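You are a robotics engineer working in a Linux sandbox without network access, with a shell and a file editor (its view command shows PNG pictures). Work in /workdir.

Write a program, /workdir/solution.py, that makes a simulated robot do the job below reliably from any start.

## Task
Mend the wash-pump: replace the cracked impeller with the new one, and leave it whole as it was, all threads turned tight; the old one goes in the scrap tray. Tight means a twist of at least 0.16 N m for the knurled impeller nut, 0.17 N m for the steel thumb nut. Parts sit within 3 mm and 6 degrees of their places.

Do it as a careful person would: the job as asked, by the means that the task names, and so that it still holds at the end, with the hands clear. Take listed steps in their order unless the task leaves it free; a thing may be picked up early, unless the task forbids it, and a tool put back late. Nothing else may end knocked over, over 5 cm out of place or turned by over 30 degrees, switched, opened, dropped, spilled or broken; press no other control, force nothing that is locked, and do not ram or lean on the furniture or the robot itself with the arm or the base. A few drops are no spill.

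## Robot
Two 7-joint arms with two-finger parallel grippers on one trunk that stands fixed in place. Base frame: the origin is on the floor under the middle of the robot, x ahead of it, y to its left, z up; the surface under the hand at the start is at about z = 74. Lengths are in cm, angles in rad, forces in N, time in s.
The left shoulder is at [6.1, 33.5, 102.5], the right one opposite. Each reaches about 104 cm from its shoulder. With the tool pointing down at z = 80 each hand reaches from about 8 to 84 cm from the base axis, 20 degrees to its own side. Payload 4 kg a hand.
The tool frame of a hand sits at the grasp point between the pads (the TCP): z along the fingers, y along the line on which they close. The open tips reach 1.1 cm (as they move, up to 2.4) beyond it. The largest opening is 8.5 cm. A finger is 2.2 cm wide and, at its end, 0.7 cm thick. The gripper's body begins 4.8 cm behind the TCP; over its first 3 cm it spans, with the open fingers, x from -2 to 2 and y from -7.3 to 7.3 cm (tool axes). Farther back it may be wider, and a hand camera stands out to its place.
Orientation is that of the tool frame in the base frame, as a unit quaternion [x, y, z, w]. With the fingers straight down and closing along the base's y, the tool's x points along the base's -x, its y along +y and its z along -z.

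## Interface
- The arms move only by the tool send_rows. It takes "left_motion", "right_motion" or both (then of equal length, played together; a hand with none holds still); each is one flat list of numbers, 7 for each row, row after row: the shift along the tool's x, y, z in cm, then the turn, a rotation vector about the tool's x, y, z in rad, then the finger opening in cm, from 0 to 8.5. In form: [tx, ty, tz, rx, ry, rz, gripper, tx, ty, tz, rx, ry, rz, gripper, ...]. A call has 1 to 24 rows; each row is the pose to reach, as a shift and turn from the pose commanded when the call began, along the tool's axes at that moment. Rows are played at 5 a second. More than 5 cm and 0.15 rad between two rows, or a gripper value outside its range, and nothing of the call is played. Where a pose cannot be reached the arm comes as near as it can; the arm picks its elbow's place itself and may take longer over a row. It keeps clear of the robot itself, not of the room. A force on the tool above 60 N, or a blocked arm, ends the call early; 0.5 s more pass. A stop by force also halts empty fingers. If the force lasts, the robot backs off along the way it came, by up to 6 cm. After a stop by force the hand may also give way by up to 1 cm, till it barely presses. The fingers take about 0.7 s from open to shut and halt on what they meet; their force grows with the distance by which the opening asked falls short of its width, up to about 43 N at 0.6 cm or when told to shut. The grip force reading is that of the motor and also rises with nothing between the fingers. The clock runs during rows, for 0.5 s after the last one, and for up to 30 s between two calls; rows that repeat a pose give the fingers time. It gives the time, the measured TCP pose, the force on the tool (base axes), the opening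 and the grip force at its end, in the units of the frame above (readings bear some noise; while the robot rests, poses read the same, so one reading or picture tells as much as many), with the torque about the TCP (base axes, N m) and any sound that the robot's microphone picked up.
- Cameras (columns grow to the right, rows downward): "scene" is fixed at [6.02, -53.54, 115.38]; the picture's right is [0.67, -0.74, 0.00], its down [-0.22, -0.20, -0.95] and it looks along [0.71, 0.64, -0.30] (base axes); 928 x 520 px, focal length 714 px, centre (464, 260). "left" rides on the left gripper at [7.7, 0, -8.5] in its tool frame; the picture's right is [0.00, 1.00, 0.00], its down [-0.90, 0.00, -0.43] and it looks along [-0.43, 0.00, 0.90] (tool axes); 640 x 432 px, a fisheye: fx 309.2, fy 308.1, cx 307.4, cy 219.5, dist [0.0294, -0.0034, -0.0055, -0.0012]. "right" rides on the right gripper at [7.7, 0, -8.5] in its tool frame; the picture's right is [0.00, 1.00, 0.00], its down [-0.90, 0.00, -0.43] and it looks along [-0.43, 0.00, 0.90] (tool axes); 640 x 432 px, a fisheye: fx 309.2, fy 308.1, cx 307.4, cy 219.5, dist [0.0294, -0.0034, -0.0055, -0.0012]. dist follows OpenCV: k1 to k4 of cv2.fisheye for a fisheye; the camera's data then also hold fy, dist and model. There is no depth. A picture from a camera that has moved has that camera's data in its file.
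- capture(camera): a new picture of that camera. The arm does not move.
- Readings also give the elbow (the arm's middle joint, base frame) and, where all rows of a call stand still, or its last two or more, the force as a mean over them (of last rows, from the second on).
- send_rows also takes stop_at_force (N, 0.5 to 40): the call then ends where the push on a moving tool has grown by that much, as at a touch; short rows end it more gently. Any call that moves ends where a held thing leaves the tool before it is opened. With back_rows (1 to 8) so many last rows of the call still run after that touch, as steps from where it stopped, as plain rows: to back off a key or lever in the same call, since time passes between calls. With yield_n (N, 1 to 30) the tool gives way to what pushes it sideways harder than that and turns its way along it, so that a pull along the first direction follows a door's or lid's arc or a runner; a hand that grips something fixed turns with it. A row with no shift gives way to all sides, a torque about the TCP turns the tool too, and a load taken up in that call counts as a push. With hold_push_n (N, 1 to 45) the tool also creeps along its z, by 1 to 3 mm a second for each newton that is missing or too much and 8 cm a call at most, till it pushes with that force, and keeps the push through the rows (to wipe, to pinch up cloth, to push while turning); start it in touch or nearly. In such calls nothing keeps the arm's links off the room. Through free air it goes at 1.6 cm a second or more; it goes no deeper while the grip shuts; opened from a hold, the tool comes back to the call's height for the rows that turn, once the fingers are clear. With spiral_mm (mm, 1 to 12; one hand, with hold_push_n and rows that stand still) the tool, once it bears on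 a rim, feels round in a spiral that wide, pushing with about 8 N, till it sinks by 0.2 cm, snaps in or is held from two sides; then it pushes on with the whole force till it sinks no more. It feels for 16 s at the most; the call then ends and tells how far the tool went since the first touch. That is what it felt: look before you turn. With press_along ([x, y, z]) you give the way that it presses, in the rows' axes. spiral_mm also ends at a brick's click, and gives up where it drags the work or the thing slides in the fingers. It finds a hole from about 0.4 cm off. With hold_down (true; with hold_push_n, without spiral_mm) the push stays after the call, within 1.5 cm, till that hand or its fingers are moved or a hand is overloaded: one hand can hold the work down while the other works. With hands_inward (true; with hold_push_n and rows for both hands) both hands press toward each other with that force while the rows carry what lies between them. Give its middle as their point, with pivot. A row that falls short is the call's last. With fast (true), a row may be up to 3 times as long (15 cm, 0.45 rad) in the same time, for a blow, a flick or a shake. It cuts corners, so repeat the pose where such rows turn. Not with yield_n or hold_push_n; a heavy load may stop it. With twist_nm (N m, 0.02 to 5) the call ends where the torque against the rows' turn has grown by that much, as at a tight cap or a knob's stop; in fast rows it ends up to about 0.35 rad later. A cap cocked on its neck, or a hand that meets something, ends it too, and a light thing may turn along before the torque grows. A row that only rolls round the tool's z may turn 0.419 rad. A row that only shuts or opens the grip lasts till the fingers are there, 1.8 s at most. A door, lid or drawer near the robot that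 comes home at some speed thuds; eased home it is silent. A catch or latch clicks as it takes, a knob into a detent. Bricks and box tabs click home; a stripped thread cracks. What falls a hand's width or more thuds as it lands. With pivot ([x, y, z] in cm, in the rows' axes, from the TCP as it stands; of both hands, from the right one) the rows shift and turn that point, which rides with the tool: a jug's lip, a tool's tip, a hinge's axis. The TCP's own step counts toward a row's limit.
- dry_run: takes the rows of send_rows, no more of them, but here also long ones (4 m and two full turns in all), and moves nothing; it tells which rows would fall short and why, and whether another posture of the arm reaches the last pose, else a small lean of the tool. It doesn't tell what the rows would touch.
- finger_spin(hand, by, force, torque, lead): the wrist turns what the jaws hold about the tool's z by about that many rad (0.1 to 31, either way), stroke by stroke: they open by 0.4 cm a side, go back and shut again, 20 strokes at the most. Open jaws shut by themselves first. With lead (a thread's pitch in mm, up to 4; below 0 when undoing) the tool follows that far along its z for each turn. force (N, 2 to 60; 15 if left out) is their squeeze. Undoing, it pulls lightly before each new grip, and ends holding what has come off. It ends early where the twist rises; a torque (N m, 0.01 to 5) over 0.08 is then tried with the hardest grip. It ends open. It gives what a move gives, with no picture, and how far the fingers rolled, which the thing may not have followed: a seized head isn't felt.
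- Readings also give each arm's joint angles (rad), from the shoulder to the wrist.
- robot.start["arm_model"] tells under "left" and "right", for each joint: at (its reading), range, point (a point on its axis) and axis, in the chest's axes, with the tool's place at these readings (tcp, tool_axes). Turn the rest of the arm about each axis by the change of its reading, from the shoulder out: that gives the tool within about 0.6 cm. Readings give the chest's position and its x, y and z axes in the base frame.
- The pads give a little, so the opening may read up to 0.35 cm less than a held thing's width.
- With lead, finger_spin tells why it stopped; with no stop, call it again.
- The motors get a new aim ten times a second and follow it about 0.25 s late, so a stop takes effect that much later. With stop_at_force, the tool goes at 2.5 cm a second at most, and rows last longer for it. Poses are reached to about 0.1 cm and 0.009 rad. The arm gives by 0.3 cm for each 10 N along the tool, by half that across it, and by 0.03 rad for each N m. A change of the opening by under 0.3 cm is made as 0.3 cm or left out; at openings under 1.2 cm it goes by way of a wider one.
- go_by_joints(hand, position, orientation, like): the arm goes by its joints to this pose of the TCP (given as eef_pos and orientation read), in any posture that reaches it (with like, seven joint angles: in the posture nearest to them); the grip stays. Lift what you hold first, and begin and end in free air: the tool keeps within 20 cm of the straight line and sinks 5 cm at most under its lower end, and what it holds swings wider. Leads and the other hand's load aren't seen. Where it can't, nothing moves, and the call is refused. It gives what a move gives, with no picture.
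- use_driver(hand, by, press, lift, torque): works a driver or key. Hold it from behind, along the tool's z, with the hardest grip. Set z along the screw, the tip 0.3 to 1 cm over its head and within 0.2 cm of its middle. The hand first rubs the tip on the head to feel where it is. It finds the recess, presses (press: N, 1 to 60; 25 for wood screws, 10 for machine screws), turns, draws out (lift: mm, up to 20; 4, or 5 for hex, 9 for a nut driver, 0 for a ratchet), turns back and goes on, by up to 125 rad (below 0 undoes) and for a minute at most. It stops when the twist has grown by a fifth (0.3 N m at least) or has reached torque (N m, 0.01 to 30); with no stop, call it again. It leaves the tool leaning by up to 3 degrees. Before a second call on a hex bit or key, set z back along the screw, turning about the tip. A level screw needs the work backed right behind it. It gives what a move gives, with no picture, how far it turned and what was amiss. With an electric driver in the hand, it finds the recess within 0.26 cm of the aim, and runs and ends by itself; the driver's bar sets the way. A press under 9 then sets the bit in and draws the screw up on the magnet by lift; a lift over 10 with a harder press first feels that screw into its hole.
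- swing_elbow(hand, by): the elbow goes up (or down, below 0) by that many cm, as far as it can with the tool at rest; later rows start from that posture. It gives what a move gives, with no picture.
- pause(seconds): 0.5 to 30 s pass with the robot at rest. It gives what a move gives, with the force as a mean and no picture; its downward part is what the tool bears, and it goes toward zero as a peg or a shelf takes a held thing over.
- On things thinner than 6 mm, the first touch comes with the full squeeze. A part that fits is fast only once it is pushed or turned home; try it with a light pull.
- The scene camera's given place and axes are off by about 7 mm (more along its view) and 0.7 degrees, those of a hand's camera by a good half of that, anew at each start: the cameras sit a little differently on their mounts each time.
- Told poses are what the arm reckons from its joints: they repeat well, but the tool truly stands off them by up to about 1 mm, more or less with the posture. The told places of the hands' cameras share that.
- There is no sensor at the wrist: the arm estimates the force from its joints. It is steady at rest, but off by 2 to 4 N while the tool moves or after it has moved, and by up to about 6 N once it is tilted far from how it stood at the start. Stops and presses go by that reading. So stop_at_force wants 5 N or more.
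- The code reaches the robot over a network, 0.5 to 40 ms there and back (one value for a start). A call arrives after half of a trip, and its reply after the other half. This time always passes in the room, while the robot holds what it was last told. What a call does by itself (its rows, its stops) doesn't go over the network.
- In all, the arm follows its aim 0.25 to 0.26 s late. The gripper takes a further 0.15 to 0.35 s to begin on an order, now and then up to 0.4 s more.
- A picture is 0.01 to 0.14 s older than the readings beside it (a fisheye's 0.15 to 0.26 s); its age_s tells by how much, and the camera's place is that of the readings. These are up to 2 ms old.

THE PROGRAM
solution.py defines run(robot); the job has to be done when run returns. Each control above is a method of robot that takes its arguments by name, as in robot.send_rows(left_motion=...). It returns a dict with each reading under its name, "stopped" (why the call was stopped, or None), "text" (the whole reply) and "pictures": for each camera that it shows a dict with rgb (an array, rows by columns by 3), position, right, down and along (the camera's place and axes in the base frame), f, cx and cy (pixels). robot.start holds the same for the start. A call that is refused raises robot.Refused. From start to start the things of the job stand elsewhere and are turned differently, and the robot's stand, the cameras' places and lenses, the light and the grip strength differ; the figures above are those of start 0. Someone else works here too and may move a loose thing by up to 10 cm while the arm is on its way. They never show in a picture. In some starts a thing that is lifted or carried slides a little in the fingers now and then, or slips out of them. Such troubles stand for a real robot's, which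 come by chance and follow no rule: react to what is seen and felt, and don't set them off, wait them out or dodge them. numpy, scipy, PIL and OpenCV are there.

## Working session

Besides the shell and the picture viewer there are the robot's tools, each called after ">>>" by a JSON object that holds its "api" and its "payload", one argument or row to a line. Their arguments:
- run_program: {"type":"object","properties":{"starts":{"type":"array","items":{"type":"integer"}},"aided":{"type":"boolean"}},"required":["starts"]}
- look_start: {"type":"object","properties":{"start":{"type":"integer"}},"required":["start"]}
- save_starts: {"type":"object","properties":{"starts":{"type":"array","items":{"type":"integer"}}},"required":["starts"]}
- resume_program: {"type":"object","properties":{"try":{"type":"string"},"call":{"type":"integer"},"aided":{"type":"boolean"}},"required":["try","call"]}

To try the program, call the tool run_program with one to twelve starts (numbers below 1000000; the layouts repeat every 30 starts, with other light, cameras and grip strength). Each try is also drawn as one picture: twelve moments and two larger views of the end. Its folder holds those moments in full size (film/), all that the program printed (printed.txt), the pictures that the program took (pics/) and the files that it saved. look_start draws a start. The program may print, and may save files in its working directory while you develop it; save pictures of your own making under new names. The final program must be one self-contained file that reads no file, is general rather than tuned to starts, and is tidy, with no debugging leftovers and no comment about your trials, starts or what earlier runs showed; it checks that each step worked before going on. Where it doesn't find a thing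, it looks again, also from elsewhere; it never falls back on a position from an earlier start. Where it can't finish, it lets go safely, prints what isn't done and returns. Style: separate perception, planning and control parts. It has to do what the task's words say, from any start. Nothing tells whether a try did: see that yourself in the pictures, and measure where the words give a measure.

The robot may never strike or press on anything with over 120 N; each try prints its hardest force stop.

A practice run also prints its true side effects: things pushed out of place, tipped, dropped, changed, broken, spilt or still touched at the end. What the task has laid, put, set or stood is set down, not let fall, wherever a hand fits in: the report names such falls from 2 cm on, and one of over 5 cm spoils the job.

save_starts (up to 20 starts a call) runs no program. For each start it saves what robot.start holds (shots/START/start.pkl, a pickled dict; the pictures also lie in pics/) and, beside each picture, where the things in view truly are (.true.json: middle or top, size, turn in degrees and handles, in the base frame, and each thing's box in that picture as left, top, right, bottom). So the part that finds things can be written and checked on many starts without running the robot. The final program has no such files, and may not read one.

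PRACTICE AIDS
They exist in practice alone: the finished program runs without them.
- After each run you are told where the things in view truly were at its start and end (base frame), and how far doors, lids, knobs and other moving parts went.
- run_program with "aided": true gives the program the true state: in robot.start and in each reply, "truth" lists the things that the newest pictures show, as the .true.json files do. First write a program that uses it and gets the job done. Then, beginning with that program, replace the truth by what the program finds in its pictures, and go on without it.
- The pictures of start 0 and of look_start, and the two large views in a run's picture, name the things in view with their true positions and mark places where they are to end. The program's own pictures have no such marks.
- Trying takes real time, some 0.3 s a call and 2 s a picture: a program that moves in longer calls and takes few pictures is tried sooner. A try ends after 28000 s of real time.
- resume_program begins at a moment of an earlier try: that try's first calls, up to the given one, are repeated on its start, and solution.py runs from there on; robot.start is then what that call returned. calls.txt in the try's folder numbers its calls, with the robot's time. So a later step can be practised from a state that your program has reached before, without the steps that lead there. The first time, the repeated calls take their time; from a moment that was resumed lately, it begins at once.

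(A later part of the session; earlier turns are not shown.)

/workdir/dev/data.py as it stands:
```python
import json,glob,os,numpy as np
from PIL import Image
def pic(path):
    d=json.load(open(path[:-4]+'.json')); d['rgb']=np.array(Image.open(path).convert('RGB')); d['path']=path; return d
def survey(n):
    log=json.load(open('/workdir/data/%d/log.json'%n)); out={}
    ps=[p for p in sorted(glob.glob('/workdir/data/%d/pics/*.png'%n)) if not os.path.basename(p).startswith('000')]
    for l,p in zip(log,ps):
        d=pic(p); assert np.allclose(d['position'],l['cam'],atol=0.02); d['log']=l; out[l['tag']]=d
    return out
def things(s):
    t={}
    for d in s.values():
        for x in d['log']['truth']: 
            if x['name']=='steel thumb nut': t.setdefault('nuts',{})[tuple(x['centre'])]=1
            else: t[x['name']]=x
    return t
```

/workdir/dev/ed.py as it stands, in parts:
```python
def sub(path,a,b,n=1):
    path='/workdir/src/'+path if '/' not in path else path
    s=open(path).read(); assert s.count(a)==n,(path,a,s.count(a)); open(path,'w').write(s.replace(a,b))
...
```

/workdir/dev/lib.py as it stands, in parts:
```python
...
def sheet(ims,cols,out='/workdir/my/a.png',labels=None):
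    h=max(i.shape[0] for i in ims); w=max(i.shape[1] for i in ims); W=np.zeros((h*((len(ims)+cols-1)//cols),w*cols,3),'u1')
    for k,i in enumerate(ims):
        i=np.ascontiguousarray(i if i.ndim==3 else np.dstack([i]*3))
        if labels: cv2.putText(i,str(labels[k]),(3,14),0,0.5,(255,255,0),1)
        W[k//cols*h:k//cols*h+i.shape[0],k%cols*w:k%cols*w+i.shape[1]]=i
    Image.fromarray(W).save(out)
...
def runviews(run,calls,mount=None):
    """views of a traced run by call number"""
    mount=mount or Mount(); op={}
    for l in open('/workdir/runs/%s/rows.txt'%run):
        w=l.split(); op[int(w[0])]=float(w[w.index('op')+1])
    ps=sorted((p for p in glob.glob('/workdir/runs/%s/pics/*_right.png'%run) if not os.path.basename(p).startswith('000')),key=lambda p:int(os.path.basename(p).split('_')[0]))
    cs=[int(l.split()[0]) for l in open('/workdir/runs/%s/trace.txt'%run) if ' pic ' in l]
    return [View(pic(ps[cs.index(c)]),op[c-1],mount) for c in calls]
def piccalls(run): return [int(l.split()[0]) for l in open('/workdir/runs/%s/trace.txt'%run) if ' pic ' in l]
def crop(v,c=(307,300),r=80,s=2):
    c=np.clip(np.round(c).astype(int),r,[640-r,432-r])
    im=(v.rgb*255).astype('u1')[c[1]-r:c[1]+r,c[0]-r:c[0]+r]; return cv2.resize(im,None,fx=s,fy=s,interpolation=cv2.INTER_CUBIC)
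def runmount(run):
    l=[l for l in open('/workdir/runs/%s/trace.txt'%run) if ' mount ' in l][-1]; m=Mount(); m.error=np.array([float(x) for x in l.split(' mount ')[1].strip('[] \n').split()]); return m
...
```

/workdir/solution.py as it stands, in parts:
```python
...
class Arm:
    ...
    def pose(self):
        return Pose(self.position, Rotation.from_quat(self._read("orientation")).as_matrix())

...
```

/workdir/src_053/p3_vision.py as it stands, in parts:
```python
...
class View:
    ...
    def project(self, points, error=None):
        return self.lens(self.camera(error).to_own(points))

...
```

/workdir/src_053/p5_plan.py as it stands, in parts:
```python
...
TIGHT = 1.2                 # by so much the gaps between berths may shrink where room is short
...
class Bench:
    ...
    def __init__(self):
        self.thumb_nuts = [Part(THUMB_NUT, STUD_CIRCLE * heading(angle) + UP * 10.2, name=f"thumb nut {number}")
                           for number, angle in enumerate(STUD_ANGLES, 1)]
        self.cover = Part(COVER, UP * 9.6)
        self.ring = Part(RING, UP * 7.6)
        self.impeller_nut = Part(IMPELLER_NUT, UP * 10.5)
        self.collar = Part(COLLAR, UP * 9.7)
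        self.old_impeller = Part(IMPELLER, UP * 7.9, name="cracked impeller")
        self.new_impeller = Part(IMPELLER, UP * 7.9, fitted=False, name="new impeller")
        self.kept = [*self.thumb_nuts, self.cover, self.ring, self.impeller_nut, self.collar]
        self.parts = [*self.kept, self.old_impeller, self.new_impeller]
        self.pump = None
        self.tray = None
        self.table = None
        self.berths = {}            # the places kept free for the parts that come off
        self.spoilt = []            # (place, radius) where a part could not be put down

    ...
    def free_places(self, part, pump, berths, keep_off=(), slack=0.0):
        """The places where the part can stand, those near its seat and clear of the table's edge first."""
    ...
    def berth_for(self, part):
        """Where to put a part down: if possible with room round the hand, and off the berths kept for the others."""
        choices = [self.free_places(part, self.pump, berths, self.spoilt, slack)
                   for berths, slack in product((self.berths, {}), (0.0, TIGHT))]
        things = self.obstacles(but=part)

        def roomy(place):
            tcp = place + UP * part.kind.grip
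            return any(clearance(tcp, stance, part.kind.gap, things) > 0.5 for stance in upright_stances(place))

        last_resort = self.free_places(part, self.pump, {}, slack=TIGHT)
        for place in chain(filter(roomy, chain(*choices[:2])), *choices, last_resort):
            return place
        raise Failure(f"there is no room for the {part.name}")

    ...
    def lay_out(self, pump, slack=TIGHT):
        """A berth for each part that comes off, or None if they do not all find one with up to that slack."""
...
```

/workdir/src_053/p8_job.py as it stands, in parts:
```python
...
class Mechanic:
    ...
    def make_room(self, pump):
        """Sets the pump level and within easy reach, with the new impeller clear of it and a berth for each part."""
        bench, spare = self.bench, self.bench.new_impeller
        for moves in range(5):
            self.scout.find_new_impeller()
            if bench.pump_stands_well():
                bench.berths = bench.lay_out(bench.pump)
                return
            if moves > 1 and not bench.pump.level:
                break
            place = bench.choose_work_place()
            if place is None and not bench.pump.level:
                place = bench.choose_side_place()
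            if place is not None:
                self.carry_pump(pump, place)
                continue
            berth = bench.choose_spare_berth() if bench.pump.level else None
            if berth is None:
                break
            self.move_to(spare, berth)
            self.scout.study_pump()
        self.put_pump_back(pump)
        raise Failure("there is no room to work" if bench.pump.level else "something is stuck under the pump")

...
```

```bash
cd /workdir && cat dev/lib.py | head -80; cat dev/t_147.py; ls runs/052_start11 | head -40; ls runs/052_start11/pics | wc -l
```

```text
import sys,glob,time,math
sys.path.insert(0,'/workdir/dev')
from data import *
import cv2
for f in sorted(glob.glob('/workdir/src/p[0-5]*.py')): exec(compile(open(f).read(),f,'exec'))
def overlay(view,items,scale=3,crop=None,mask=True,rad=None):
    im=(view.rgb*255).astype('u1').copy()
    if mask: im[view.clear<0.5]=(im[view.clear<0.5]*0.6+[0,0,80]).astype('u1')
    im=cv2.resize(im,None,fx=scale,fy=scale,interpolation=cv2.INTER_CUBIC); allp=[]
    for shape,pose in items:
        m=Match(view,shape,pose,2); w=m.weights(1.8); allp+=list(m.pixels)
        for p,x in zip(m.pixels,w):
            cv2.circle(im,tuple(int(round(c)) for c in (p+0.5)*scale-0.5),1,(0,255,0) if x>0.4 else (255,0,255),-1)
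    if rad and allp:
        a=np.array(allp); c=((a.min(0)+a.max(0))/2).astype(int); c=np.clip(c,rad,[640-rad,432-rad]); crop=(c[0]-rad,c[1]-rad,c[0]+rad,c[1]+rad)
    if crop: im=im[crop[1]*scale:crop[3]*scale,crop[0]*scale:crop[2]*scale]
    return im
def sheet(ims,cols,out='/workdir/my/a.png',labels=None):
    h=max(i.shape[0] for i in ims); w=max(i.shape[1] for i in ims); W=np.zeros((h*((len(ims)+cols-1)//cols),w*cols,3),'u1')
    for k,i in enumerate(ims):
        i=np.ascontiguousarray(i if i.ndim==3 else np.dstack([i]*3))
        if labels: cv2.putText(i,str(labels[k]),(3,14),0,0.5,(255,255,0),1)
        W[k//cols*h:k//cols*h+i.shape[0],k%cols*w:k%cols*w+i.shape[1]]=i
    Image.fromarray(W).save(out)
def true_pump(s):
    t=things(s); n=np.array(list(t['nuts']))[:3]; c=n.mean(0); z=np.cross(n[1]-n[0],n[2]-n[0]); z/=np.linalg.norm(z)*np.sign(z[2])
    x=c-n[0]; x-=z*(x@z); x/=np.linalg.norm(x)
    want=heading(math.radians(t['pump cover']['yaw']+270))
    x=max([(c-k)/np.linalg.norm(c-k) for k in n],key=lambda v:v@want); x-=z*(x@z); x/=np.linalg.norm(x)
    return Pose(c-10.9*z,np.array([x,np.cross(z,x),z]).T)
class Frozen:
    """keeps sample counts the same while sizes are varied"""
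    def __init__(s): s.rec=[]; s.play=None
    def __call__(s,x,*a):
        if s.play is None: s.rec.append(_round(x)); return s.rec[-1]
        return s.play.pop(0)
_round=round
def bundle(build,G,keys,sets,reaches,sig=0.3,verbose=True):
    """sets: list of dict(views,pose,freedom,cal)"""
    global round
    for reach in reaches:
        fr=Frozen(); round=fr; base=build(G); var=[]
        for k in keys:
            fr.play=list(fr.rec); var.append(build({**G,k:G[k]+1e-3}))
        round=_round
        K=len(keys); N=np.eye(K)/sig**2; b=np.zeros(K); back=[]
        for S in sets:
            m=S['views'][0].mount; spread=np.concatenate([S['freedom'],Mount.SPREAD*S['cal']]); free=np.flatnonzero(spread); F=len(free)
            A=np.zeros((F+K,F+K)); r=np.zeros(F+K); A[:F,:F]=np.diag(1/spread[free]**2); r[:F]=-np.concatenate([np.zeros(6),m.error])[free]/spread[free]**2
            for v in S['views']:
                pose=S['pose']; eye=pose.to_own(v.camera().origin); M=Match(v,base,pose,reach)
                if not len(M.points): continue
                o=base.outline(eye); idx=np.flatnonzero(~base.hidden(o,eye)); idx=idx[v.shows(v.project(pose.to_world(o[idx]))[None])[0]]
                J=[M.shift(pose.nudged(p[:6]),m.error+p[6:])*1e3 for p in np.eye(12)[free]*1e-3]
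                for sh in var:
                    d=sh.outline(eye)[idx]-o[idx]; d[np.abs(d).max(1)>0.01]=0
                    J.append(((v.project(pose.to_world(o[idx]+d))-M.pixels)*M.normals).sum(1)*1e3)
                J=np.array(J); W=J*M.weights(0.6*reach); A+=W@J.T; r+=W@M.offsets
            Ai=np.linalg.inv(A[:F,:F]); N+=A[F:,F:]-A[F:,:F]@Ai@A[:F,F:]; b+=r[F:]-A[F:,:F]@Ai@r[:F]; back.append((Ai,A[:F,F:],r[:F],free))
        dg=np.linalg.solve(N,b) if K else np.zeros(0)
        for k,d in zip(keys,dg): G[k]+=d
        for S,(Ai,B,r,free) in zip(sets,back):
            st=np.zeros(12); st[free]=Ai@(r-B@dg); S['pose']=S['pose'].nudged(st[:6]); m=S['views'][0].mount; m.error=m.error+st[6:]
    if verbose: print({k:_round(float(G[k]),3) for k in keys})
FLAT=[n for n in range(30) if n not in (0,3,6,7,8,18,19,20,22,27,29)]
def runviews(run,calls,mount=None):
    """views of a traced run by call number"""
    mount=mount or Mount(); op={}
    for l in open('/workdir/runs/%s/rows.txt'%run):
        w=l.split(); op[int(w[0])]=float(w[w.index('op')+1])
    ps=sorted((p for p in glob.glob('/workdir/runs/%s/pics/*_right.png'%run) if not os.path.basename(p).startswith('000')),key=lambda p:int(os.path.basename(p).split('_')[0]))
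    cs=[int(l.split()[0]) for l in open('/workdir/runs/%s/trace.txt'%run) if ' pic ' in l]
    return [View(pic(ps[cs.index(c)]),op[c-1],mount) for c in calls]
def piccalls(run): return [int(l.split()[0]) for l in open('/workdir/runs/%s/trace.txt'%run) if ' pic ' in l]
def crop(v,c=(307,300),r=80,s=2):
    c=np.clip(np.round(c).astype(int),r,[640-r,432-r])
    im=(v.rgb*255).astype('u1')[c[1]-r:c[1]+r,c[0]-r:c[0]+r]; return cv2.resize(im,None,fx=s,fy=s,interpolation=cv2.INTER_CUBIC)
def runmount(run):
    l=[l for l in open('/workdir/runs/%s/trace.txt'%run) if ' mount ' in l][-1]; m=Mount(); m.error=np.array([float(x) for x in l.split(' mount ')[1].strip('[] \n').split()]); return m
def resviews(run,calls,mount=None):
exec(open('/workdir/dev/lib.py').read())
R='/workdir/runs/048_start147/pics/'
def vw(ns,m,op=8.5): return [View(pic(R+'%03d_right.png'%n),op,m) for n in ns]
m=Mount(); b=Bench()
for p in b.thumb_nuts: p.fitted=False
b.old_impeller.fitted=False; b.new_impeller.fitted=True
V=vw((726,729,732,735),m); sh=b.pump_shape()
pose=find_pump(V[0],sh,np.array([57.7,-24.3,74.]),10,True)
for _ in range(2): pose,s=calibrate_on(V,sh,pose)
b.pump=pose; print(pose.origin,math.degrees(pose.yaw),s,m.error.round(3))
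S=vw((7,11,15,18,22,25),m); b.tray=next(t for t in map(find_tray,S) if t is not None)
p0=np.array([65.9,-8.5,74.]); b.table=TableMap(S,p0,[(p0,13.),(b.tray.origin,10.)])
nut=b.thumb_nuts[0]; possible=partial(b.could_stand,nut)
def show(title,vs,last,r,floors=(0.,)):
    print(title)
    for i,lie in enumerate(nut.lies):
        for fl in floors:
            out=find_part(vs,lie,Pose.upright(at_height(last,TABLE+fl)),r,possible); seen=[]
            for p,s in sorted(out,key=lambda o:-o[1]):
                if all(flat_distance(p.origin,q)>1 for q in seen): seen.append(p.origin); print('  lie',i,p.origin.round(1),'yaw %.0f tilt %.0f'%(math.degrees(p.yaw),math.degrees(p.tilt)),round(s,2),len(witnesses(vs,p.origin,possible)))
A=vw((709,712,715,718),m)
show('after tipping',A,np.array([70.6,-26.4,74]),18.)
show('round false',vw((738,741,744,747),m),np.array([54.3,-33.4,74]),18.)
show('pump',V,pose.origin,PUMP_RADIUS,(0.,PLATE_TOP,FLANGE_TOP))
show('over',vw((752,755,758,761,764,767),m),np.array([54.3,-33.4,74]),45.)
ims=[]
for v in A:
    for c in ([73.9,-23.9,75],[54.3,-33.4,75]):
        ims.append(crop(v,v.project(np.array([c],float))[0],40,5))
ims.append(crop(vw((722,),m)[0],(307,280),100,2))
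sheet(ims,4)
import pickle; pickle.dump(dict(mount=m.error,pump=(pose.origin,pose.axes),tray=(b.tray.origin,b.tray.axes)),open('/workdir/my/s147.pkl','wb'))
calls.txt
film
film.png
pics
printed.txt
rows.txt
solution.py
state_00.pkl
state_01.pkl
state_02.pkl
state_03.pkl
state_04.pkl
state_05.pkl
trace.txt
138
```

```bash
cd /workdir && grep -n "state_" dev/trace.py; grep -v " pic " runs/052_start11/trace.txt | tail -32 | cut -c1-200; echo; grep -v " pic " runs/052_start23/trace.txt | tail -22 | cut -c1-200; ls runs/052_start23 | tail -8; sed -n 80,120p dev/lib.py
```

```text
80:                     parts=[(p.fitted, p.turns, _pose(p.pose), b.berths.get(p)) for p in b.parts], calls=_S['calls']), open('state_%02d.pkl' % index, 'wb'))
 275  537.2 close_on thumb nut 3 P[56.39 3.60 84.63] -173.0/0.0 None -> None p[56.45, 3.58, 87.28] F[4.3, -1.7, -0.4] op 2.43 21.8 turns 4.30 true [56.5, 3.6, 85.3] 9/0
 276  542.5 turn_nut -1 -> True p[56.47, 3.6, 87.36] F[1.4, -2.4, -0.4] op 2.36 20.4 turns 5.16 true [56.5, 3.6, 85.4] -49/0
 283  553.4 close_on thumb nut 3 P[56.39 3.60 84.72] -173.0/0.0 None -> None p[56.46, 3.57, 87.48] F[4.0, 0.1, 2.2] op 2.49 22.4 turns 5.16 true [56.5, 3.6, 85.4] -49/0
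 284  558.6 turn_nut -1 -> True p[56.48, 3.58, 87.55] F[3.7, -0.7, 3.0] op 2.49 22.0 turns 6.02 true [56.5, 3.6, 85.5] -99/0
 289  568.2 close_on thumb nut 3 P[56.39 3.60 84.80] -173.0/0.0 None -> None p[56.44, 3.58, 87.66] F[4.3, -1.5, 3.1] op 2.43 22.1 turns 6.02 true [56.5, 3.6, 85.5] -99/0
 290  573.3 turn_nut -1 -> True p[56.36, 3.57, 87.7] F[1.1, 0.0, 3.2] op 2.39 21.2 turns 6.88 true [56.4, 3.6, 85.5] -156/1
 291  574.0 pulls_free  -> True p[56.33, 3.55, 87.96] F[0.5, 0.3, -0.2] op 2.39 20.4 turns 6.88 true [56.4, 3.6, 85.7] -157/1
 293  576.9 lift 2.250 -> None p[56.37, 3.65, 90.28] F[1.5, -2.2, 0.2] op 2.39 20.7 turns 6.88 true [56.5, 3.6, 88.1] -172/1
 299  587.1 lower_onto 74.000 -> 0.088 p[53.62, 14.01, 76.9] F[-0.1, 0.1, 0.2] op 2.39 20.3 turns 6.88 true [53.7, 14.0, 74.7] -172/0
 301  589.0 back_off  -> None p[53.57, 14.01, 81.53] F[1.4, -0.6, -0.1] op 3.33 0.0 turns 6.88 true [53.7, 14.0, 74.7] -172/0
 303  590.0   fit <genexpr> score 0.85 moved [0.01 0.01 0.00] 0.0
 303  590.0   fit fit_either_way_up score 0.53 moved [0.18 0.04 0.00] 0.0
 303  590.0 sees_standing thumb nut 3 -> True P[53.64 14.00 74.00] 121.4/0.0 lie 0 true [53.7, 14.0, 74.7] -172/0
 303  590.0 put_down thumb nut 3 [53.60 14.00 74.00] -> None 
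 303  590.0 == STEP 5 take off the cover (1115 s)
 307  593.9   fit track_pump score 0.77 moved [0.02 0.00 0.00] 0.1
 307  593.9 track_pump  -> True P[59.89 -1.03 74.00] -172.9/0.0 true [60.0, -1.1, 80.0] -83/0
 307  593.9 hover_at_seat cover  -> S(-0.40 0.00) 
 313  601.0 close_on cover P[59.89 -1.03 83.60] -172.9/0.0 -> None p[59.89, -1.06, 89.32] F[-0.4, -0.8, 1.6] op 3.48 32.2 true [60.2, -1.0, 86.2] -83/0
 314  604.7 lift 4.730 -> None p[59.92, -0.99, 94.09] F[0.4, -0.9, -0.1] op 3.48 32.3 true [60.2, -1.0, 91.0] -83/0
 317  609.3 DROPPED cover r 10.0 z 14.4 true [75.3, -17.9, 76.6] 113/116
 317  609.3 ! put_down cover [69.20 -16.40 74.00] Mishap('probe drop')
 319  611.4 back_off  -> None p[64.89, -9.81, 98.73] F[0.7, -2.2, 0.9] op 5.17 0.0 true [75.3, -17.9, 76.6] 113/116
 331  624.6   calibrate P[59.87 -1.03 74.00] -172.8/0.0 0.781
 331  624.6 study_pump  -> None P[59.87 -1.03 74.00] -172.8/0.0 true [60.0, -1.1, 80.0] -83/0 mount [0.019 0.314 -0.255 0.007 0.001 0.000]
 331  624.6 seat_score cover  -> 0.112 None lie 0 true [75.3, -17.9, 76.6] 113/116
 331  624.6 seat_score cover  -> 0.112 None lie 0 true [75.3, -17.9, 76.6] 113/116
 331  624.6 seat_score cover  -> 0.112 None lie 0 true [75.3, -17.9, 76.6] 113/116
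 331  624.6 seat_score cover  -> 0.112 None lie 0 true [75.3, -17.9, 76.6] 113/116
 421  773.6 ! search cover P[64.89 -9.71 88.44] -172.8/0.2 Failure('the cover is not to be found')
 421  773.6 ! recover cover Failure('the cover is not to be found')
 422  782.1 == END (1373 s)

1096 1815.3   fit <genexpr> score 0.52 moved [-0.07 -0.05 0.00] -0.2
1096 1815.3   fit <genexpr> score 0.83 moved [-0.07 -0.04 0.00] 0.0
1096 1815.3   fit <genexpr> score 0.52 moved [-0.07 -0.05 0.00] -1.1
1096 1815.3   fit <genexpr> score 0.49 moved [-0.07 -0.05 0.00] -0.7
1096 1815.3   fit <genexpr> score 0.52 moved [-0.07 -0.05 0.00] -1.0
1096 1815.3   fit <genexpr> score 0.47 moved [-0.07 -0.05 0.00] -0.5
1096 1815.3 sees_standing cover -> True P[63.49 -22.38 74.00] -164.4/0.0 lie 0 true [63.8, -22.3, 76.6] -75/0
1096 1815.3 hover_over cover None -> S(-1.82 0.00) 
1100 1821.1 close_on cover P[63.49 -22.38 74.00] -164.4/0.0 -> None p[63.54, -22.39, 79.74] F[1.5, 0.2, -0.2] op 3.48 29.5 true [63.8, -22.3, 76.6] -75/0
1101 1822.2 lift 0.900 -> None p[63.5, -22.41, 80.64] F[1.0, 0.0, -0.6] op 3.48 28.9 true [63.7, -22.3, 77.5] -75/0
1101 1822.2 fitting_stance cover P[63.47 -22.41 74.92] -164.4/0.5 S(-1.83 0.01) -> S(-1.83 0.00) 
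1104 1828.4 DROPPED cover r 7.2 z 14.3 true [71.5, -22.6, 77.2] 126/135
1106 1830.5 back_off  -> None p[63.37, -12.87, 98.66] F[0.9, -0.8, -0.8] op 5.2 0.2 true [71.5, -22.6, 77.2] 126/135
1118 1845.9   calibrate P[62.17 -5.79 74.00] -164.9/0.0 0.763
1118 1845.9 study_pump  -> None P[62.17 -5.79 74.00] -164.9/0.0 true [62.2, -5.8, 80.0] -75/0 mount [-0.048 0.207 -0.351 -0.004 0.003 0.002]
1118 1845.9 seat_score cover  -> 0.109 None lie 0 true [71.5, -22.6, 77.2] 126/135
1118 1845.9 seat_score cover  -> 0.109 None lie 0 true [71.5, -22.6, 77.2] 126/135
1118 1845.9 seat_score cover  -> 0.109 None lie 0 true [71.5, -22.6, 77.2] 126/135
1118 1845.9 seat_score cover  -> 0.109 None lie 0 true [71.5, -22.6, 77.2] 126/135
1208 2003.0 ! search cover P[63.40 -12.90 88.23] -164.3/0.2 Failure('the cover is not to be found')
1208 2003.0 ! recover cover Failure('the cover is not to be found')
1209 2010.8 == END (3057 s)
state_08.pkl
state_09.pkl
state_10.pkl
state_11.pkl
state_12.pkl
state_13.pkl
state_14.pkl
trace.txt
def resviews(run,calls,mount=None):
    """views of a resumed traced run by call number"""
    mount=mount or Mount(); op={}
    for l in open('/workdir/runs/%s/rows.txt'%run):
        w=l.split(); op[int(w[0])]=float(w[w.index('op')+1])
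    ps=sorted(glob.glob('/workdir/runs/%s/pics/*_right.png'%run),key=lambda p:int(os.path.basename(p).split('_')[0])); cs=piccalls(run)
    ps=ps[len(ps)-len(cs):]
    return [View(pic(ps[cs.index(c)]),op[c-1],mount) for c in calls]
```

```bash
cd /workdir && cat > dev/t_052.py <<'E'
exec(open('/workdir/dev/lib.py').read())
ims=[]
for run,c0,P in (('052_start11',331,[75.3,-17.9,76]),('052_start23',1118,[71.5,-22.6,77])):
    cs=[c for c in piccalls(run) if c>c0][:4]
    for v in runviews(run,cs,runmount(run)):
        ims.append(crop(v,v.project(np.array([P],float))[0],80,2))
sheet(ims,4)
E
python3 dev/t_052.py
```

```text
(no output)
```

View /workdir/my/a.png

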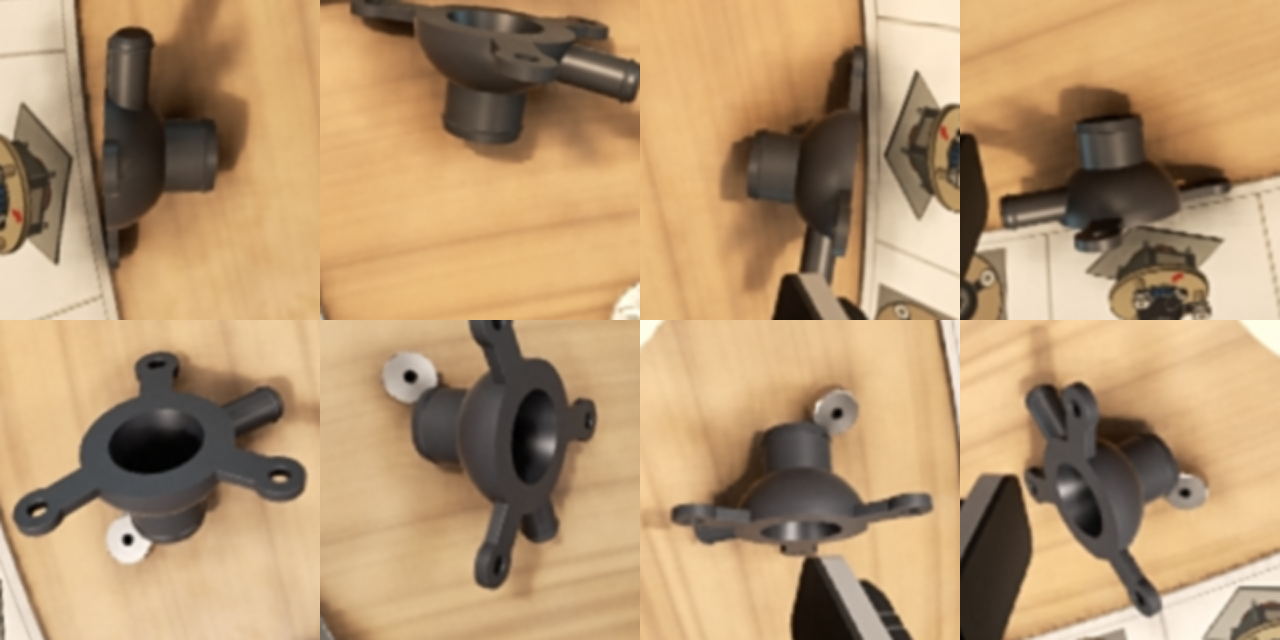

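```bash
cd /workdir && cat src/p6_control.py
```

```text
# ----------------------------------------------------------------------------
# Control: moving an arm, and handling a part with it
# ----------------------------------------------------------------------------

HARD_SQUEEZE = 1.2
REST_PLACE = np.array([46.0, -32.0, TABLE + 38])


class Arm:
    """Moves one hand and reads its senses."""

    ROWS = 20
    ROW_ROLL = 0.415

    def __init__(self, robot, side):
        self.robot = robot
        self.side = side
        self.reading = robot.start
        self.asked_opening = WIDE_OPEN
        self.mount = Mount()

    def _read(self, name):
        return self.reading[f"{self.side}_{name}"]

    @property
    def position(self):
        return np.array(self._read("eef_pos"), float)

    @property
    def pose(self):
        return Pose(self.position, Rotation.from_quat(self._read("orientation")).as_matrix())

    @property
    def stance(self):
        """The yaw counts whole turns, which the wrist's roll joint tells."""
        axes = self.pose.axes
        lean = np.cross(-UP, axes[:, 2])
        lean *= math.acos(min(1.0, -axes[2, 2])) / max(np.linalg.norm(lean), 1e-9)
        twist, bend, roll = self._read("joint angles")[4:]
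        roughly = roll + twist * math.cos(bend) - 2.7
        return Stance(roughly + wrap(bearing(-rotation(-lean) @ axes[:, 0]) - roughly), lean)

    @property
    def wrist_flipped(self):
        twist, bend = self._read("joint angles")[4:6]
        return bend < 0 and abs(twist) > math.pi / 2

    @property
    def opening(self):
        return self._read("opening")

    @property
    def weight(self):
        """The downward force on the tool."""
        return -self._read("wrist_force")[2]

    @property
    def twist(self):
        """The torque on the tool about the vertical."""
        return self._read("moment")[2]

    def _play(self, steps, opening=None, touch=None):
        """Plays (shift, turn) steps in the tool's axes. Tells whether a touch of that force ended them."""
        if opening is not None:
            self.asked_opening = opening
        rows = [float(value) for shift, turn in steps for value in (*shift, *turn, self.asked_opening)]
        options = {"stop_at_force": touch} if touch else {}
        self.reading = self.robot.send_rows(**{f"{self.side}_motion": rows}, **options)
        if self.reading["stopped"] and not touch:
            raise Mishap(self.reading["stopped"])
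        return bool(self.reading["stopped"])

    def follow(self, way, opening=None):
        """Goes through free air by way of these poses, one row for each."""
        for done in range(0, len(way), self.ROWS):
            steps = [pose.within(self.pose) for pose in way[done:done + self.ROWS]]
            self._play([(step.origin, rotation_vector(step.axes)) for step in steps], opening)

    def move(self, point, stance, opening=None, step=4.0):
        """Goes straight to a pose through free air."""
        here, first = self.position, self.stance
        count = math.ceil(max(np.linalg.norm(point - here) / step, first.turn_to(stance) / ROW_TURN, 1))
        self.follow([Pose(here + (point - here) * share, first.toward(stance, share).axes)
                     for share in np.arange(1, count + 1) / count], opening)

    def settle(self, point, stance, opening=None, within=0.06):
        """Goes to a pose and corrects what is left over."""
        for _ in range(4):
            there = np.linalg.norm(point - self.position) < within and abs(stance.yaw - self.stance.yaw) < within / 4
            if there and opening in (None, self.asked_opening):
                return
            self.move(point, stance, opening)
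        if np.linalg.norm(point - self.position) > within + 0.2:
            raise Mishap("the arm does not get there")

    def shift(self, vector, step=2.0, touch=None):
        """Shifts the hand from where it was last sent. Tells whether it touched something on the way."""
        count = math.ceil(max(np.linalg.norm(vector) / step, 1))
        for done in range(0, count, self.ROWS):
            stride = vector @ self.pose.axes / count
            if self._play([(stride * (row + 1), np.zeros(3)) for row in range(min(count - done, self.ROWS))],
                          touch=touch):
                return True
        return False

    def grip(self, opening):
        self._play([(np.zeros(3), np.zeros(3))], opening)

    def roll(self, angle, press=0.0):
        """Turns the hand clockwise about its own axis, after a small advance. Returns how far it turned."""
        before = self.stance.yaw
        count = math.ceil(max(abs(angle) / self.ROW_ROLL, 1))
        self._play([(UP * press, UP * angle * row / count) for row in range(0 if press else 1, count + 1)])
        return before - self.stance.yaw

    def swing_elbow(self, by):
        self.reading = self.robot.swing_elbow(hand=self.side, by=by)

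    def unwind(self, point, roll):
        """Goes by its joints to a point high up, with the elbow on top and the wrist rolled from its middle."""
        self.move(at_height(self.position, point[2]), self.stance)
        orientation = Rotation.from_matrix(Stance(middle_yaw(point) + roll).axes).as_quat()
        self.reading = self.robot.go_by_joints(
            hand=self.side, position=point.tolist(), orientation=orientation.tolist(),
            like=[bearing(point - SHOULDER), 0.3, 0.0, 1.4, 0.0, 1.45, roll])

    def look(self):
        self.reading = self.robot.pause(seconds=0.5)
        return View(self.robot.capture(camera=self.side)["pictures"][self.side], self.opening, self.mount)


class Hand:
    """The working arm among the things on the bench, and what it holds."""

    TOUCH = 6.0

    def __init__(self, arm, bench):
        self.arm = arm
        self.bench = bench
        self.part = None
        self.grip = None            # the held part's pose in the tool's frame
        self.free_height = None     # of the TCP just before the fingers closed

    @property
    def load(self):
        """The held part's pose."""
        return self.arm.pose.carrying(self.grip)

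    @property
    def holding(self):
        kind = self.part and self.part.kind
        return kind is not None and -0.38 - kind.slimmer < self.arm.opening - kind.width < 0.25

    def check_hold(self):
        if self.part is not None and not self.holding:
            raise Mishap("it is not in the fingers")

    def travel(self, point, stance, opening=None):
        """Goes to a pose over the top of whatever stands on the way, and turns only where there is room."""
        arm, bench = self.arm, self.bench
        if arm.wrist_flipped:
            arm.unwind(REST_PLACE, 0.0)
        if flat_distance(arm.position, point) > 1.0 or abs(stance.yaw - arm.stance.yaw) > 0.1:
            hang = self.part.kind.grip + self.part.kind.overlap if self.part else FINGERTIP
            level = bench.highest_along(arm.position, point, HAND_RADIUS) + hang + 1.5
            start, end = (at_height(place, max(level, place[2])) for place in (arm.position, point))
            first = arm.stance
            for place in (start, drawn_in(start, bench.room_to_turn)):
                if np.linalg.norm(place - arm.position) > 0.4:
                    arm.move(drawn_in(place, first.reaches), first)
            arm.move(drawn_in(drawn_in(end, bench.room_to_turn), stance.reaches), stance, opening)
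            if flat_distance(drawn_in(end, stance.reaches), arm.position) > 1.0:
                arm.move(drawn_in(end, stance.reaches), stance)
        arm.settle(point, stance, opening, within=0.3)
        self.check_hold()

    def stance_for(self, place):
        """The present stance, turned about the vertical so as to put the held part down at this place."""
        now = self.arm.stance
        stances = [now.turned(angle) for angle in np.arange(-21, 22) * math.pi / 12]
        return self.bench.leaving_stance(self.part.kind, self.grip, stances, place, now.yaw)

    def bring(self, foot, stance):
        """Carries the held part, slowly and low, till its foot is at this point."""
        arm, point = self.arm, foot - stance.axes @ self.grip.origin
        if flat_distance(arm.position, point) > 1.0:
            arm.follow(self.bench.carry_way(self.part.kind, self.grip, (arm.position, point), (arm.stance, stance)))
        arm.settle(point, stance)
        self.check_hold()

    def descend_on(self, part, pose, stance):
        """From above, slips the open fingers over the part."""
        arm, point = self.arm, grasp_point(pose, part.kind, stance)
        arm.settle(at_height(point, arm.position[2]), stance, part.kind.gap)
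        touched = arm.shift(point - arm.position, step=0.4, touch=10.0)
        short = arm.position[2] - point[2]
        if short > part.kind.leeway:
            part.blocked.append(stance.yaw)
            raise Mishap("the fingers met something on their way down")
        if short > 0.2:
            arm.shift(UP * 0.3)
        elif not touched:
            arm.settle(point, stance)

    def close_on(self, part, pose, squeeze=None):
        self.free_height = self.arm.position[2]
        self.part, self.grip = part, pose.within(self.arm.pose)
        self.grip.origin[1] = 0.0
        self.arm.grip(part.kind.width - part.kind.slimmer - (squeeze or part.kind.squeeze))
        part.missed = [] if self.holding else [*part.missed, (pose.origin, part.kind)]
        self.check_hold()

    def let_go(self):
        gap = self.part.kind.gap if self.part else self.arm.asked_opening
        self.part = None
        self.arm.grip(gap)

    def back_off(self):
        self.let_go()
        self.arm.move(drawn_in(self.arm.position + UP * HOVER, self.arm.stance.reaches), self.arm.stance)

    def lift(self, height):
        """Draws the held part straight up. If it sticks, it is lowered again."""
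        start = self.arm.position
        stuck = self.arm.shift(UP * height, step=0.3, touch=14.0)
        self.check_hold()
        if stuck:
            self.arm.shift(at_height(self.arm.position, start[2]) - self.arm.position, step=0.2, touch=self.TOUCH)
            raise Mishap("it sticks")

    def heave(self, height):
        """Raises the heavy thing in the fingers till its foot is at that height and the hand bears its weight."""
        for _ in range(4):
            self.arm.shift(UP * np.clip(height - self.load.origin[2] + 0.3, 0.3, 2.0), step=0.35)
            self.check_hold()
            if self.load.origin[2] > height - 0.2 and self.arm.weight > 14.0:
                return
        raise Mishap("it does not come up")

    def unburden(self):
        """Lowers the heavy thing in the fingers till the table bears it."""
        if self.arm.weight > 9.0:
            self.arm.shift(-UP * max(self.load.origin[2] - TABLE - 0.3, 0.3), step=0.3, touch=20.0)
        for _ in range(10):
            if self.arm.weight < 9.0:
                return
            self.arm.shift(-UP * 0.35)

    def lower_onto(self, height):
        """Lowers the held part till it touches. Returns how far above that height its lowest point stays."""
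        kind = self.part.kind

        def gap():
            return self.load.origin[2] - kind.radius * math.sin(self.load.tilt) - height

        for _ in range(2):
            self.arm.shift(-UP * max(gap() + 0.55, 0.3), step=0.25, touch=self.TOUCH)
            self.check_hold()
            if gap() < 0.2:
                break
        return gap()

    def turn_nut(self, way):
        """One stroke of the wrist with the nut in the fingers. Tells whether the hand kept to the nut's axis."""
        nut = self.part
        axis = self.bench.seat_of(nut).origin
        angle = self.arm.stance.yaw - stroke_start(axis, -way).yaw
        nut.turns -= self.arm.roll(angle, press=0.1 if way > 0 else 0.0) / (2 * math.pi)
        self.check_hold()
        return flat_distance(self.arm.position, axis) < 0.22

    def wind_back(self, nut, way):
        """With open fingers round the nut, gets ready for the next stroke."""
        seat = self.bench.seat_of(nut)
        stance = stroke_start(seat.origin, way)
        self.arm.roll(self.arm.stance.yaw - stance.yaw)
        self.arm.settle(grasp_point(seat, nut.kind, stance), stance)

    def pulls_free(self):
        """Whether the held nut follows a light pull."""
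        self.arm.shift(UP * 0.38)
        if self.arm.position[2] > self.free_height + 0.23:
            return True
        self.arm.shift(-UP * 0.38)
        return False

    def feel_twist(self):
        """Turns clockwise in small steps. Returns the torque after each, and whether it pried the jaws wider."""
        twists, openings = [], [self.arm.opening]
        for _ in range(13):
            self.arm.roll(0.1)
            twists.append(self.arm.twist)
            openings.append(self.arm.opening)
        return np.array(twists), np.diff(openings) > 0.01

    def measure_twist(self, nut):
        """Turns a seated nut till the pads slip on it. Returns the twist it bears while they climb its knurls."""
        seat = self.bench.seat_of(nut)
        stance = Stance(middle_yaw(seat.origin) + 0.6)
        readings = []
        for gripping in (False, True):
            self.arm.roll(self.arm.stance.yaw - stance.yaw)
            self.arm.settle(grasp_point(seat, nut.kind, stance), stance)
            if gripping:
                self.close_on(nut, seat, HARD_SQUEEZE)
            readings.append(self.feel_twist())
        self.let_go()
        (idle, _), (twists, climbing) = readings
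        return np.mean(twists[climbing] if climbing.sum() > 2 else twists) - idle[1:].mean()
```

```bash
cd /workdir && cat src/p0_head.py src/p2_shapes.py
```

```text
"""Mends the wash-pump: opens it, changes the cracked impeller for the new one, and closes it tight again.

The right arm does the work. Its hand camera finds things by fitting their known shapes to the edges in its
pictures; the finger opening, the force and the torque tell whether a part is held, seated or tight.
"""

import math
from dataclasses import dataclass, replace
from functools import cached_property, partial
from itertools import chain, product
from typing import NamedTuple

import cv2
import numpy as np
from scipy.spatial.transform import Rotation


class Mishap(Exception):
    """Something went wrong that another attempt may mend."""


class Failure(Exception):
    """The job cannot go on."""


# ----------------------------------------------------------------------------
# What the robot and the parts look like
# ----------------------------------------------------------------------------

TABLE = 74.0
SHOULDER = np.array([6.1, -33.5, 102.5])
CAMERA_PLACE = np.array([7.7, 0.0, -8.5])
CAMERA_AXES = np.array([[0.0, -0.902, -0.431], [1.0, 0.0, 0.0], [0.0, -0.431, 0.902]])
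FINGERTIP = 2.33            # from the TCP to the tips of the fingers when they hold a part
EDGE_STEP = 0.2


class Shape:
    """Edges to look for, and upright solids that hide them, in a thing's own frame."""

    def __init__(self):
        self.points = np.zeros((0, 3))
        self.tangents = np.zeros((0, 3))
        self.radii = np.zeros(0)
        self.depths = np.zeros(0)
        self.solids = np.zeros((0, 5))

    @property
    def size(self):
        return len(self.points)

    def _add(self, points, tangents, radius=0.0, depth=0.0):
        self.points = np.vstack([self.points, points])
        self.tangents = np.vstack([self.tangents, np.broadcast_to(tangents, points.shape)])
        self.radii = np.concatenate([self.radii, np.full(len(points), radius)])
        self.depths = np.concatenate([self.depths, np.full(len(points), depth)])
        return self

    def circle(self, radius, z, at=(0, 0), depth=0.0, span=(-math.pi, math.pi)):
        """A level rim. Where a wall of that depth under it faces the eye, the wall's foot counts."""
        count = max(12, round(radius * (span[1] - span[0]) / EDGE_STEP))
        angles = span[0] + (np.arange(count) + 0.5) * (span[1] - span[0]) / count
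        out = np.stack([np.cos(angles), np.sin(angles), 0 * angles], 1)
        return self._add(out * radius + at_height(at, z), np.cross(UP, out), depth=depth)

    def line(self, start, end, radius=0.0, depth=0.0):
        """A straight edge or, with a radius, one side of a round rod's outline."""
        run = np.subtract(end, start)
        count = max(2, round(np.linalg.norm(run) / EDGE_STEP))
        steps = (np.arange(count)[:, None] + 0.5) / count
        return self._add(start + steps * run, run / np.linalg.norm(run), radius, depth)

    def arch(self, radius, x):
        """The upper half of a rim that stands on edge across x."""
        angles = np.linspace(0, math.pi, round(math.pi * radius / EDGE_STEP))
        out = np.stack([0 * angles, np.cos(angles), np.sin(angles)], 1)
        return self._add(out * radius + [x, 0, radius], np.cross([1, 0, 0], out))

    def polygon(self, corners, z, depth=0.0):
        for start, end in zip(corners, corners[1:] + corners[:1]):
            self.line((*start, z), (*end, z), depth=depth)
        return self

    def rod(self, start, end, radius):
        return self.line(start, end, radius).line(start, end, -radius)

    def solid(self, radius, bottom, top, at=(0, 0)):
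        self.solids = np.vstack([self.solids, [at[0], at[1], radius, bottom, top]])
        return self

    def drum(self, radius, bottom, top, at=(0, 0)):
        """An upright cylinder with its top rim and sides."""
        self.circle(radius, top, at).rod(at_height(at, bottom), at_height(at, top), radius)
        return self.solid(radius, bottom, top, at)

    def add(self, other, origin=(0, 0, 0), yaw=0.0, edges=True):
        pose = Pose.upright(origin, yaw)
        if edges:
            self.points = np.vstack([self.points, pose.to_world(other.points)])
            self.tangents = np.vstack([self.tangents, other.tangents @ pose.axes.T])
            self.radii = np.concatenate([self.radii, other.radii])
            self.depths = np.concatenate([self.depths, other.depths])
        for x, y, radius, bottom, top in other.solids:
            self.solid(radius, bottom + origin[2], top + origin[2], pose.to_world([x, y, 0]))
        return self

    def outline(self, eye):
        side = np.cross(self.tangents, self.points - eye)
        side *= (self.radii / (np.linalg.norm(side, axis=1) + 1e-9))[:, None]
        faces_eye = (np.cross(self.tangents, UP) * (eye - self.points)).sum(1) > 0
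        return self.points + side - np.outer(self.depths * faces_eye, UP)

    def hidden(self, points, eye):
        ray = (eye - points)[:, None]
        start = points[:, None, :2] - self.solids[:, :2]
        rise = np.maximum(ray[..., 2], 1e-3)
        enter = np.maximum((self.solids[:, 3] - points[:, 2:]) / rise, 0)
        leave = (self.solids[:, 4] - points[:, 2:]) / rise
        closest = -(start * ray[..., :2]).sum(2) / ((ray[..., :2] ** 2).sum(2) + 1e-9)
        closest = np.minimum(np.maximum(closest, enter), leave)
        miss = np.linalg.norm(start + closest[..., None] * ray[..., :2], axis=2)
        margin = np.minimum(0.08 * closest * rise, 0.15) - 0.04
        return ((leave > enter + 1e-3) & (miss < self.solids[:, 2] + margin)).any(1)

    def seen_from(self, eye):
        points = self.outline(eye)
        visible = ~self.hidden(points, eye)
        return points[visible], self.tangents[visible]


# The pump's own frame lies on the table under its shaft, with x toward the red arrow.
PLATE_TOP = 0.8
FLANGE_TOP = 7.6
PIN_TOP = 11.9
PIPE_TOP = 14.8
STUD_ANGLES = np.radians([60, 180, 300])
STUD_CIRCLE = 5.8
PLATE_CORNERS = [(-6.8, -7.8), (6.8, -7.8), (6.8, 7.8), (-6.8, 7.8)]
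PUMP_RADIUS = 10.3
TRAY_CORNERS = [(-6.0, -5.0), (6.0, -5.0), (6.0, 5.0), (-6.0, 5.0)]
TRAY_HEIGHT = 2.8
TRAY_FLOOR = 0.4


def body_shape():
    shape = Shape().circle(7.2, FLANGE_TOP, depth=1.0).solid(7.2, 6.6, FLANGE_TOP).solid(4.5, 0.8, 6.6)
    shape.polygon(PLATE_CORNERS, PLATE_TOP, depth=0.3)
    shape.polygon([(4.2, -0.35), (5.38, -0.35), (5.38, -1.02), (6.8, 0), (5.38, 1.02), (5.38, 0.35),
                   (4.2, 0.35)], FLANGE_TOP)
    stud = Shape().drum(0.3, 10.3, PIN_TOP, (STUD_CIRCLE, 0)).solid(0.6, FLANGE_TOP, 9.6, (STUD_CIRCLE, 0))
    for angle in STUD_ANGLES:
        shape.add(stud, yaw=angle)
    return shape.solid(0.4, FLANGE_TOP, PIN_TOP)


def cover_shape():
    shape = Shape().circle(1.8, 5.23).circle(1.43, 5.23).circle(3.35, 0.85, depth=0.7)
    shape.solid(1.8, 0, 5.23).solid(2.6, 0, 2.5).solid(3.1, 0, 1.5).rod((3.5, 0, 1.19), (6.0, 0, 1.19), 0.88)
    for x in (3.4, 4.2, 5.0, 5.8, 6.3):
        shape.solid(0.65, 0.8, 1.6, (x, 0))
    lug = Shape().circle(1.09, 0.6, (STUD_CIRCLE, 0), 0.6, (-2.2, 2.2))
    lug.line((3.5, -0.78, 0.6), (4.9, -0.78, 0.6), depth=0.6).line((4.9, 0.78, 0.6), (3.5, 0.78, 0.6), depth=0.6)
    lug.solid(0.75, 0, 0.6, (3.4, 0)).solid(0.75, 0, 0.6, (4.3, 0)).solid(1.05, 0, 0.6, (STUD_CIRCLE, 0))
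    for angle in STUD_ANGLES:
        shape.add(lug, yaw=angle)
    return shape


def washer_shape(radius, bore, height, depth=0.0):
    return Shape().circle(radius, height, depth=depth).circle(bore, height).solid(radius, 0, height)


def impeller_shape():
    return Shape().circle(2.19, 0.4, depth=0.4).add(washer_shape(0.9, 0.45, 1.8))


def tray_shape():
    shape = Shape().polygon(TRAY_CORNERS, TRAY_HEIGHT, depth=TRAY_HEIGHT)
    return shape.polygon([(-5.7, -4.7), (5.7, -4.7), (5.7, 4.7), (-5.7, 4.7)], TRAY_HEIGHT)


ANY_WAY = range(0, 360, 15)
ANY_LEAN = tuple(np.arange(-7, 8) / 10)


@dataclass(frozen=True, eq=False)
class Kind:
    """What is known of a sort of part. Heights count from its foot."""

    name: str
    shape: Shape
    radius: float                   # of its footprint
    height: float
    width: float                    # where the fingers take it
    grip: float                     # height of the TCP when they do
    gap: float                      # finger opening that slips over it
    squeeze: float = 0.62           # by how much the opening asked falls short of its width
    slimmer: float = 0.0            # by how much it is narrower from other sides
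    ways: range = ANY_WAY           # the sides from which the hand may take it, in degrees
    leans: tuple = ANY_LEAN         # the pitches at which the hand may take it
    slide: float = 0.2              # if it has slid farther in the fingers, it is put down and taken anew
    keyed: bool = False             # whether it goes back turned as it came off
    marks: Shape = None             # its round features, if it is not round as a whole
    yaws: tuple = (0.0,)            # how to turn them when looking for it
    contrast: float = 1.0           # how plainly its edges show
    lead: float = 0.0               # of its thread
    tight: float = 0.0              # twist that counts as tight, N m

    @property
    def on_edge(self):
        return len(self.yaws) > 1

    @property
    def overlap(self):
        """How far it can slide down in the fingers before it falls."""
        return min(self.height - self.grip + FINGERTIP, 2.0)

    @property
    def leeway(self):
        """How far above their aim the fingers may be stopped and still get a good hold."""
        return self.height / 2 - 0.2 - self.grip + FINGERTIP if self.on_edge else 0.2


THREAD_TURNS = 6.0
PIPE_MOUTH = Shape().circle(1.8, 5.23).circle(1.43, 5.23)
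THUMB_NUT = Kind("steel thumb nut", washer_shape(1.245, 0.31, 1.4), 1.25, 1.4, 2.49, 2.8, 3.25,
                 lead=0.1, tight=0.17)
COVER = Kind("cover", cover_shape(), 7.0, 5.2, 3.6, 5.7, 5.2, squeeze=1.1, slide=0.3, keyed=True, marks=PIPE_MOUTH)
RING = Kind("diffuser ring", washer_shape(3.0, 1.43, 2.0), 3.0, 2.0, 6.0, 2.45, 7.2, squeeze=0.8,
            ways=range(15, 360, 30), keyed=True)    # held by two of its twelve flats, it cannot turn
IMPELLER_NUT = Kind("knurled impeller nut", washer_shape(1.2, 0.44, 1.3, depth=1.3), 1.2, 1.3, 2.38, 2.55, 3.35,
                    lead=0.125, tight=0.16)
COLLAR = Kind("thrust collar", washer_shape(1.08, 0.48, 0.8), 1.1, 0.8, 2.16, 2.5, 3.3)
IMPELLER = Kind("impeller", impeller_shape(), 2.2, 1.8, 1.8, 3.6, 2.9, squeeze=1.0)
PUMP = Kind("pump", body_shape(), PUMP_RADIUS, PIPE_TOP, 3.6, 14.83, 5.4, squeeze=2.0)


def upside_down(kind, shape, lean, **changes):
    """It is taken with the hand leaning back, so that tipping the hand forward turns it past its edge."""
    return replace(kind, shape=shape, leans=(lean,), **changes)


def on_its_side(kind, length):
    radius, end = kind.width / 2, length / 2
    shape = Shape().arch(radius, -end).arch(radius, end).rod((-end, 0, radius), (end, 0, radius), radius)
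    return replace(kind, shape=shape, height=kind.width, grip=max(kind.grip, radius + 1.3), gap=kind.gap + 0.3,
                   slimmer=kind.width - kind.height, ways=ANY_WAY, yaws=tuple(np.radians(range(0, 180, 20))),
                   contrast=0.75)


# How else the parts can come to rest after a fall.
UPSETS = {
    THUMB_NUT: [
        upside_down(THUMB_NUT, washer_shape(0.865, 0.32, 1.4).circle(1.26, 1.05), -0.2, grip=2.55, contrast=0.8),
        on_its_side(THUMB_NUT, 1.0)],
    RING: [
        upside_down(RING, Shape().circle(3.0, 2.0).circle(2.4, 2.0).circle(1.43, 0.25), -0.7),
        on_its_side(RING, 2.0)],
    IMPELLER_NUT: [
        upside_down(IMPELLER_NUT, washer_shape(0.8, 0.44, 1.3, depth=0.3).circle(1.22, 0.75, depth=0.75), -0.2),
        on_its_side(IMPELLER_NUT, 1.3)],
    COLLAR: [
        on_its_side(COLLAR, 0.8)],
    IMPELLER: [
        upside_down(IMPELLER, washer_shape(2.19, 0.45, 1.8), -0.6, width=4.38, grip=2.6, gap=5.6, contrast=0.9)]}


class Part:
    """One part, with its seat in the pump's frame and where it is now."""

    def __init__(self, kind, seat, fitted=True, name=None):
        self.lies = [kind, *UPSETS.get(kind, [])]
        self.kind = kind            # the one of its lies that it has now
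        self.name = name or kind.name
        self.seat = np.array(seat, float)
        self.fitted = fitted
        self.turns = 0.0            # how far a nut is undone
        self.pose = None            # where it was last known to stand, when it is off the pump
        self.astray = False         # whether it got there by mishap
        self.blocked = []           # the hand's yaws at which the fingers did not get down to it there
        self.missed = []            # the places and lies in which it was sought in vain
        self.tipped = None          # the hand's yaw when it last tipped the part over

    @property
    def upright(self):
        return self.kind is self.lies[0]

    @property
    def seated(self):
        return self.fitted and self.turns * self.kind.lead <= 0

    def covers(self, place):
        """Whether the part, as it stands, takes up this place on the table."""
        discs = np.vstack([self.kind.shape.solids[:, :3], [0.0, 0.0, min(self.kind.radius, 3.3)]])
        return (np.linalg.norm(discs[:, :2] - self.pose.to_own(place)[:2], axis=1) < discs[:, 2] + 0.5).any()

    @property
    def place(self):
        """Where its foot is in the pump's frame while it is on the pump."""
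        return self.seat + UP * self.kind.lead * np.clip(self.turns, 0.0, THREAD_TURNS)
```

```bash
cd /workdir && python3 - <<'E'
exec(open('/workdir/dev/ed.py').read())
import inspect; print(open('/workdir/dev/ed.py').read()[:700])
E
```

```text
def sub(path,a,b,n=1):
    path='/workdir/src/'+path if '/' not in path else path
    s=open(path).read(); assert s.count(a)==n,(path,a,s.count(a)); open(path,'w').write(s.replace(a,b))
def between(path,start,end,new):
    path='/workdir/src/'+path if '/' not in path else path
    s=open(path).read(); i=s.index(start); j=len(s) if end is None else s.index(end,i); open(path,'w').write(s[:i]+new+s[j:])
```

```bash
cd /workdir && python3 - <<'E'
exec(open('/workdir/dev/ed.py').read())
sub('p5_plan.py','''        last_resort = self.free_places(part, self.pump, {}, slack=TIGHT)
        for place in chain(filter(roomy, chain(*choices[:2])), *choices, last_resort):
''','''        anywhere = self.free_places(part, self.pump, {}, slack=TIGHT)
        own_berth = (place for owner, place in self.berths.items() if owner is part)
        for place in chain(filter(roomy, chain(*choices[:2])), *choices, anywhere, own_berth):
''')
sub('p5_plan.py','''        self.berths = {}            # the places kept free for the parts that come off''','''        self.berths = {}            # the places kept free for the parts while they are off the pump''')
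sub('p8_job.py','''                bench.berths = bench.lay_out(bench.pump)
''','''                bench.berths = {**bench.lay_out(bench.pump), spare: spare.pose.origin}
''')
E
dev/build.sh && python3 -c "import solution" && awk 'length>120' solution.py | wc -l && grep -c "probe\|trace" solution.py; rm -rf src_053; cp -r src src_053
```

```text
2164 solution.py
0
2
```

```bash
cd /workdir && grep -n "probe\|trace" solution.py; cat dev/build.sh
```

```text
526:            probes = np.eye(12)[free] * 1e-3
527:            slopes = np.array([match.shift(pose.nudged(p[:6]), mount.error + p[6:]) for p in probes]) * 1e3
#!/bin/sh
# build.sh            final program
# build.sh '{json}'   traced program with that configuration
cd /workdir
if [ -z "$1" ]; then cat src/p*.py > solution.py; else cat src/p*.py dev/trace.py | sed "s|@CONF@|$1|" > solution.py; fi
python3 -m py_compile solution.py && (python3 -m pyflakes solution.py 2>/dev/null | head); wc -l solution.py
```

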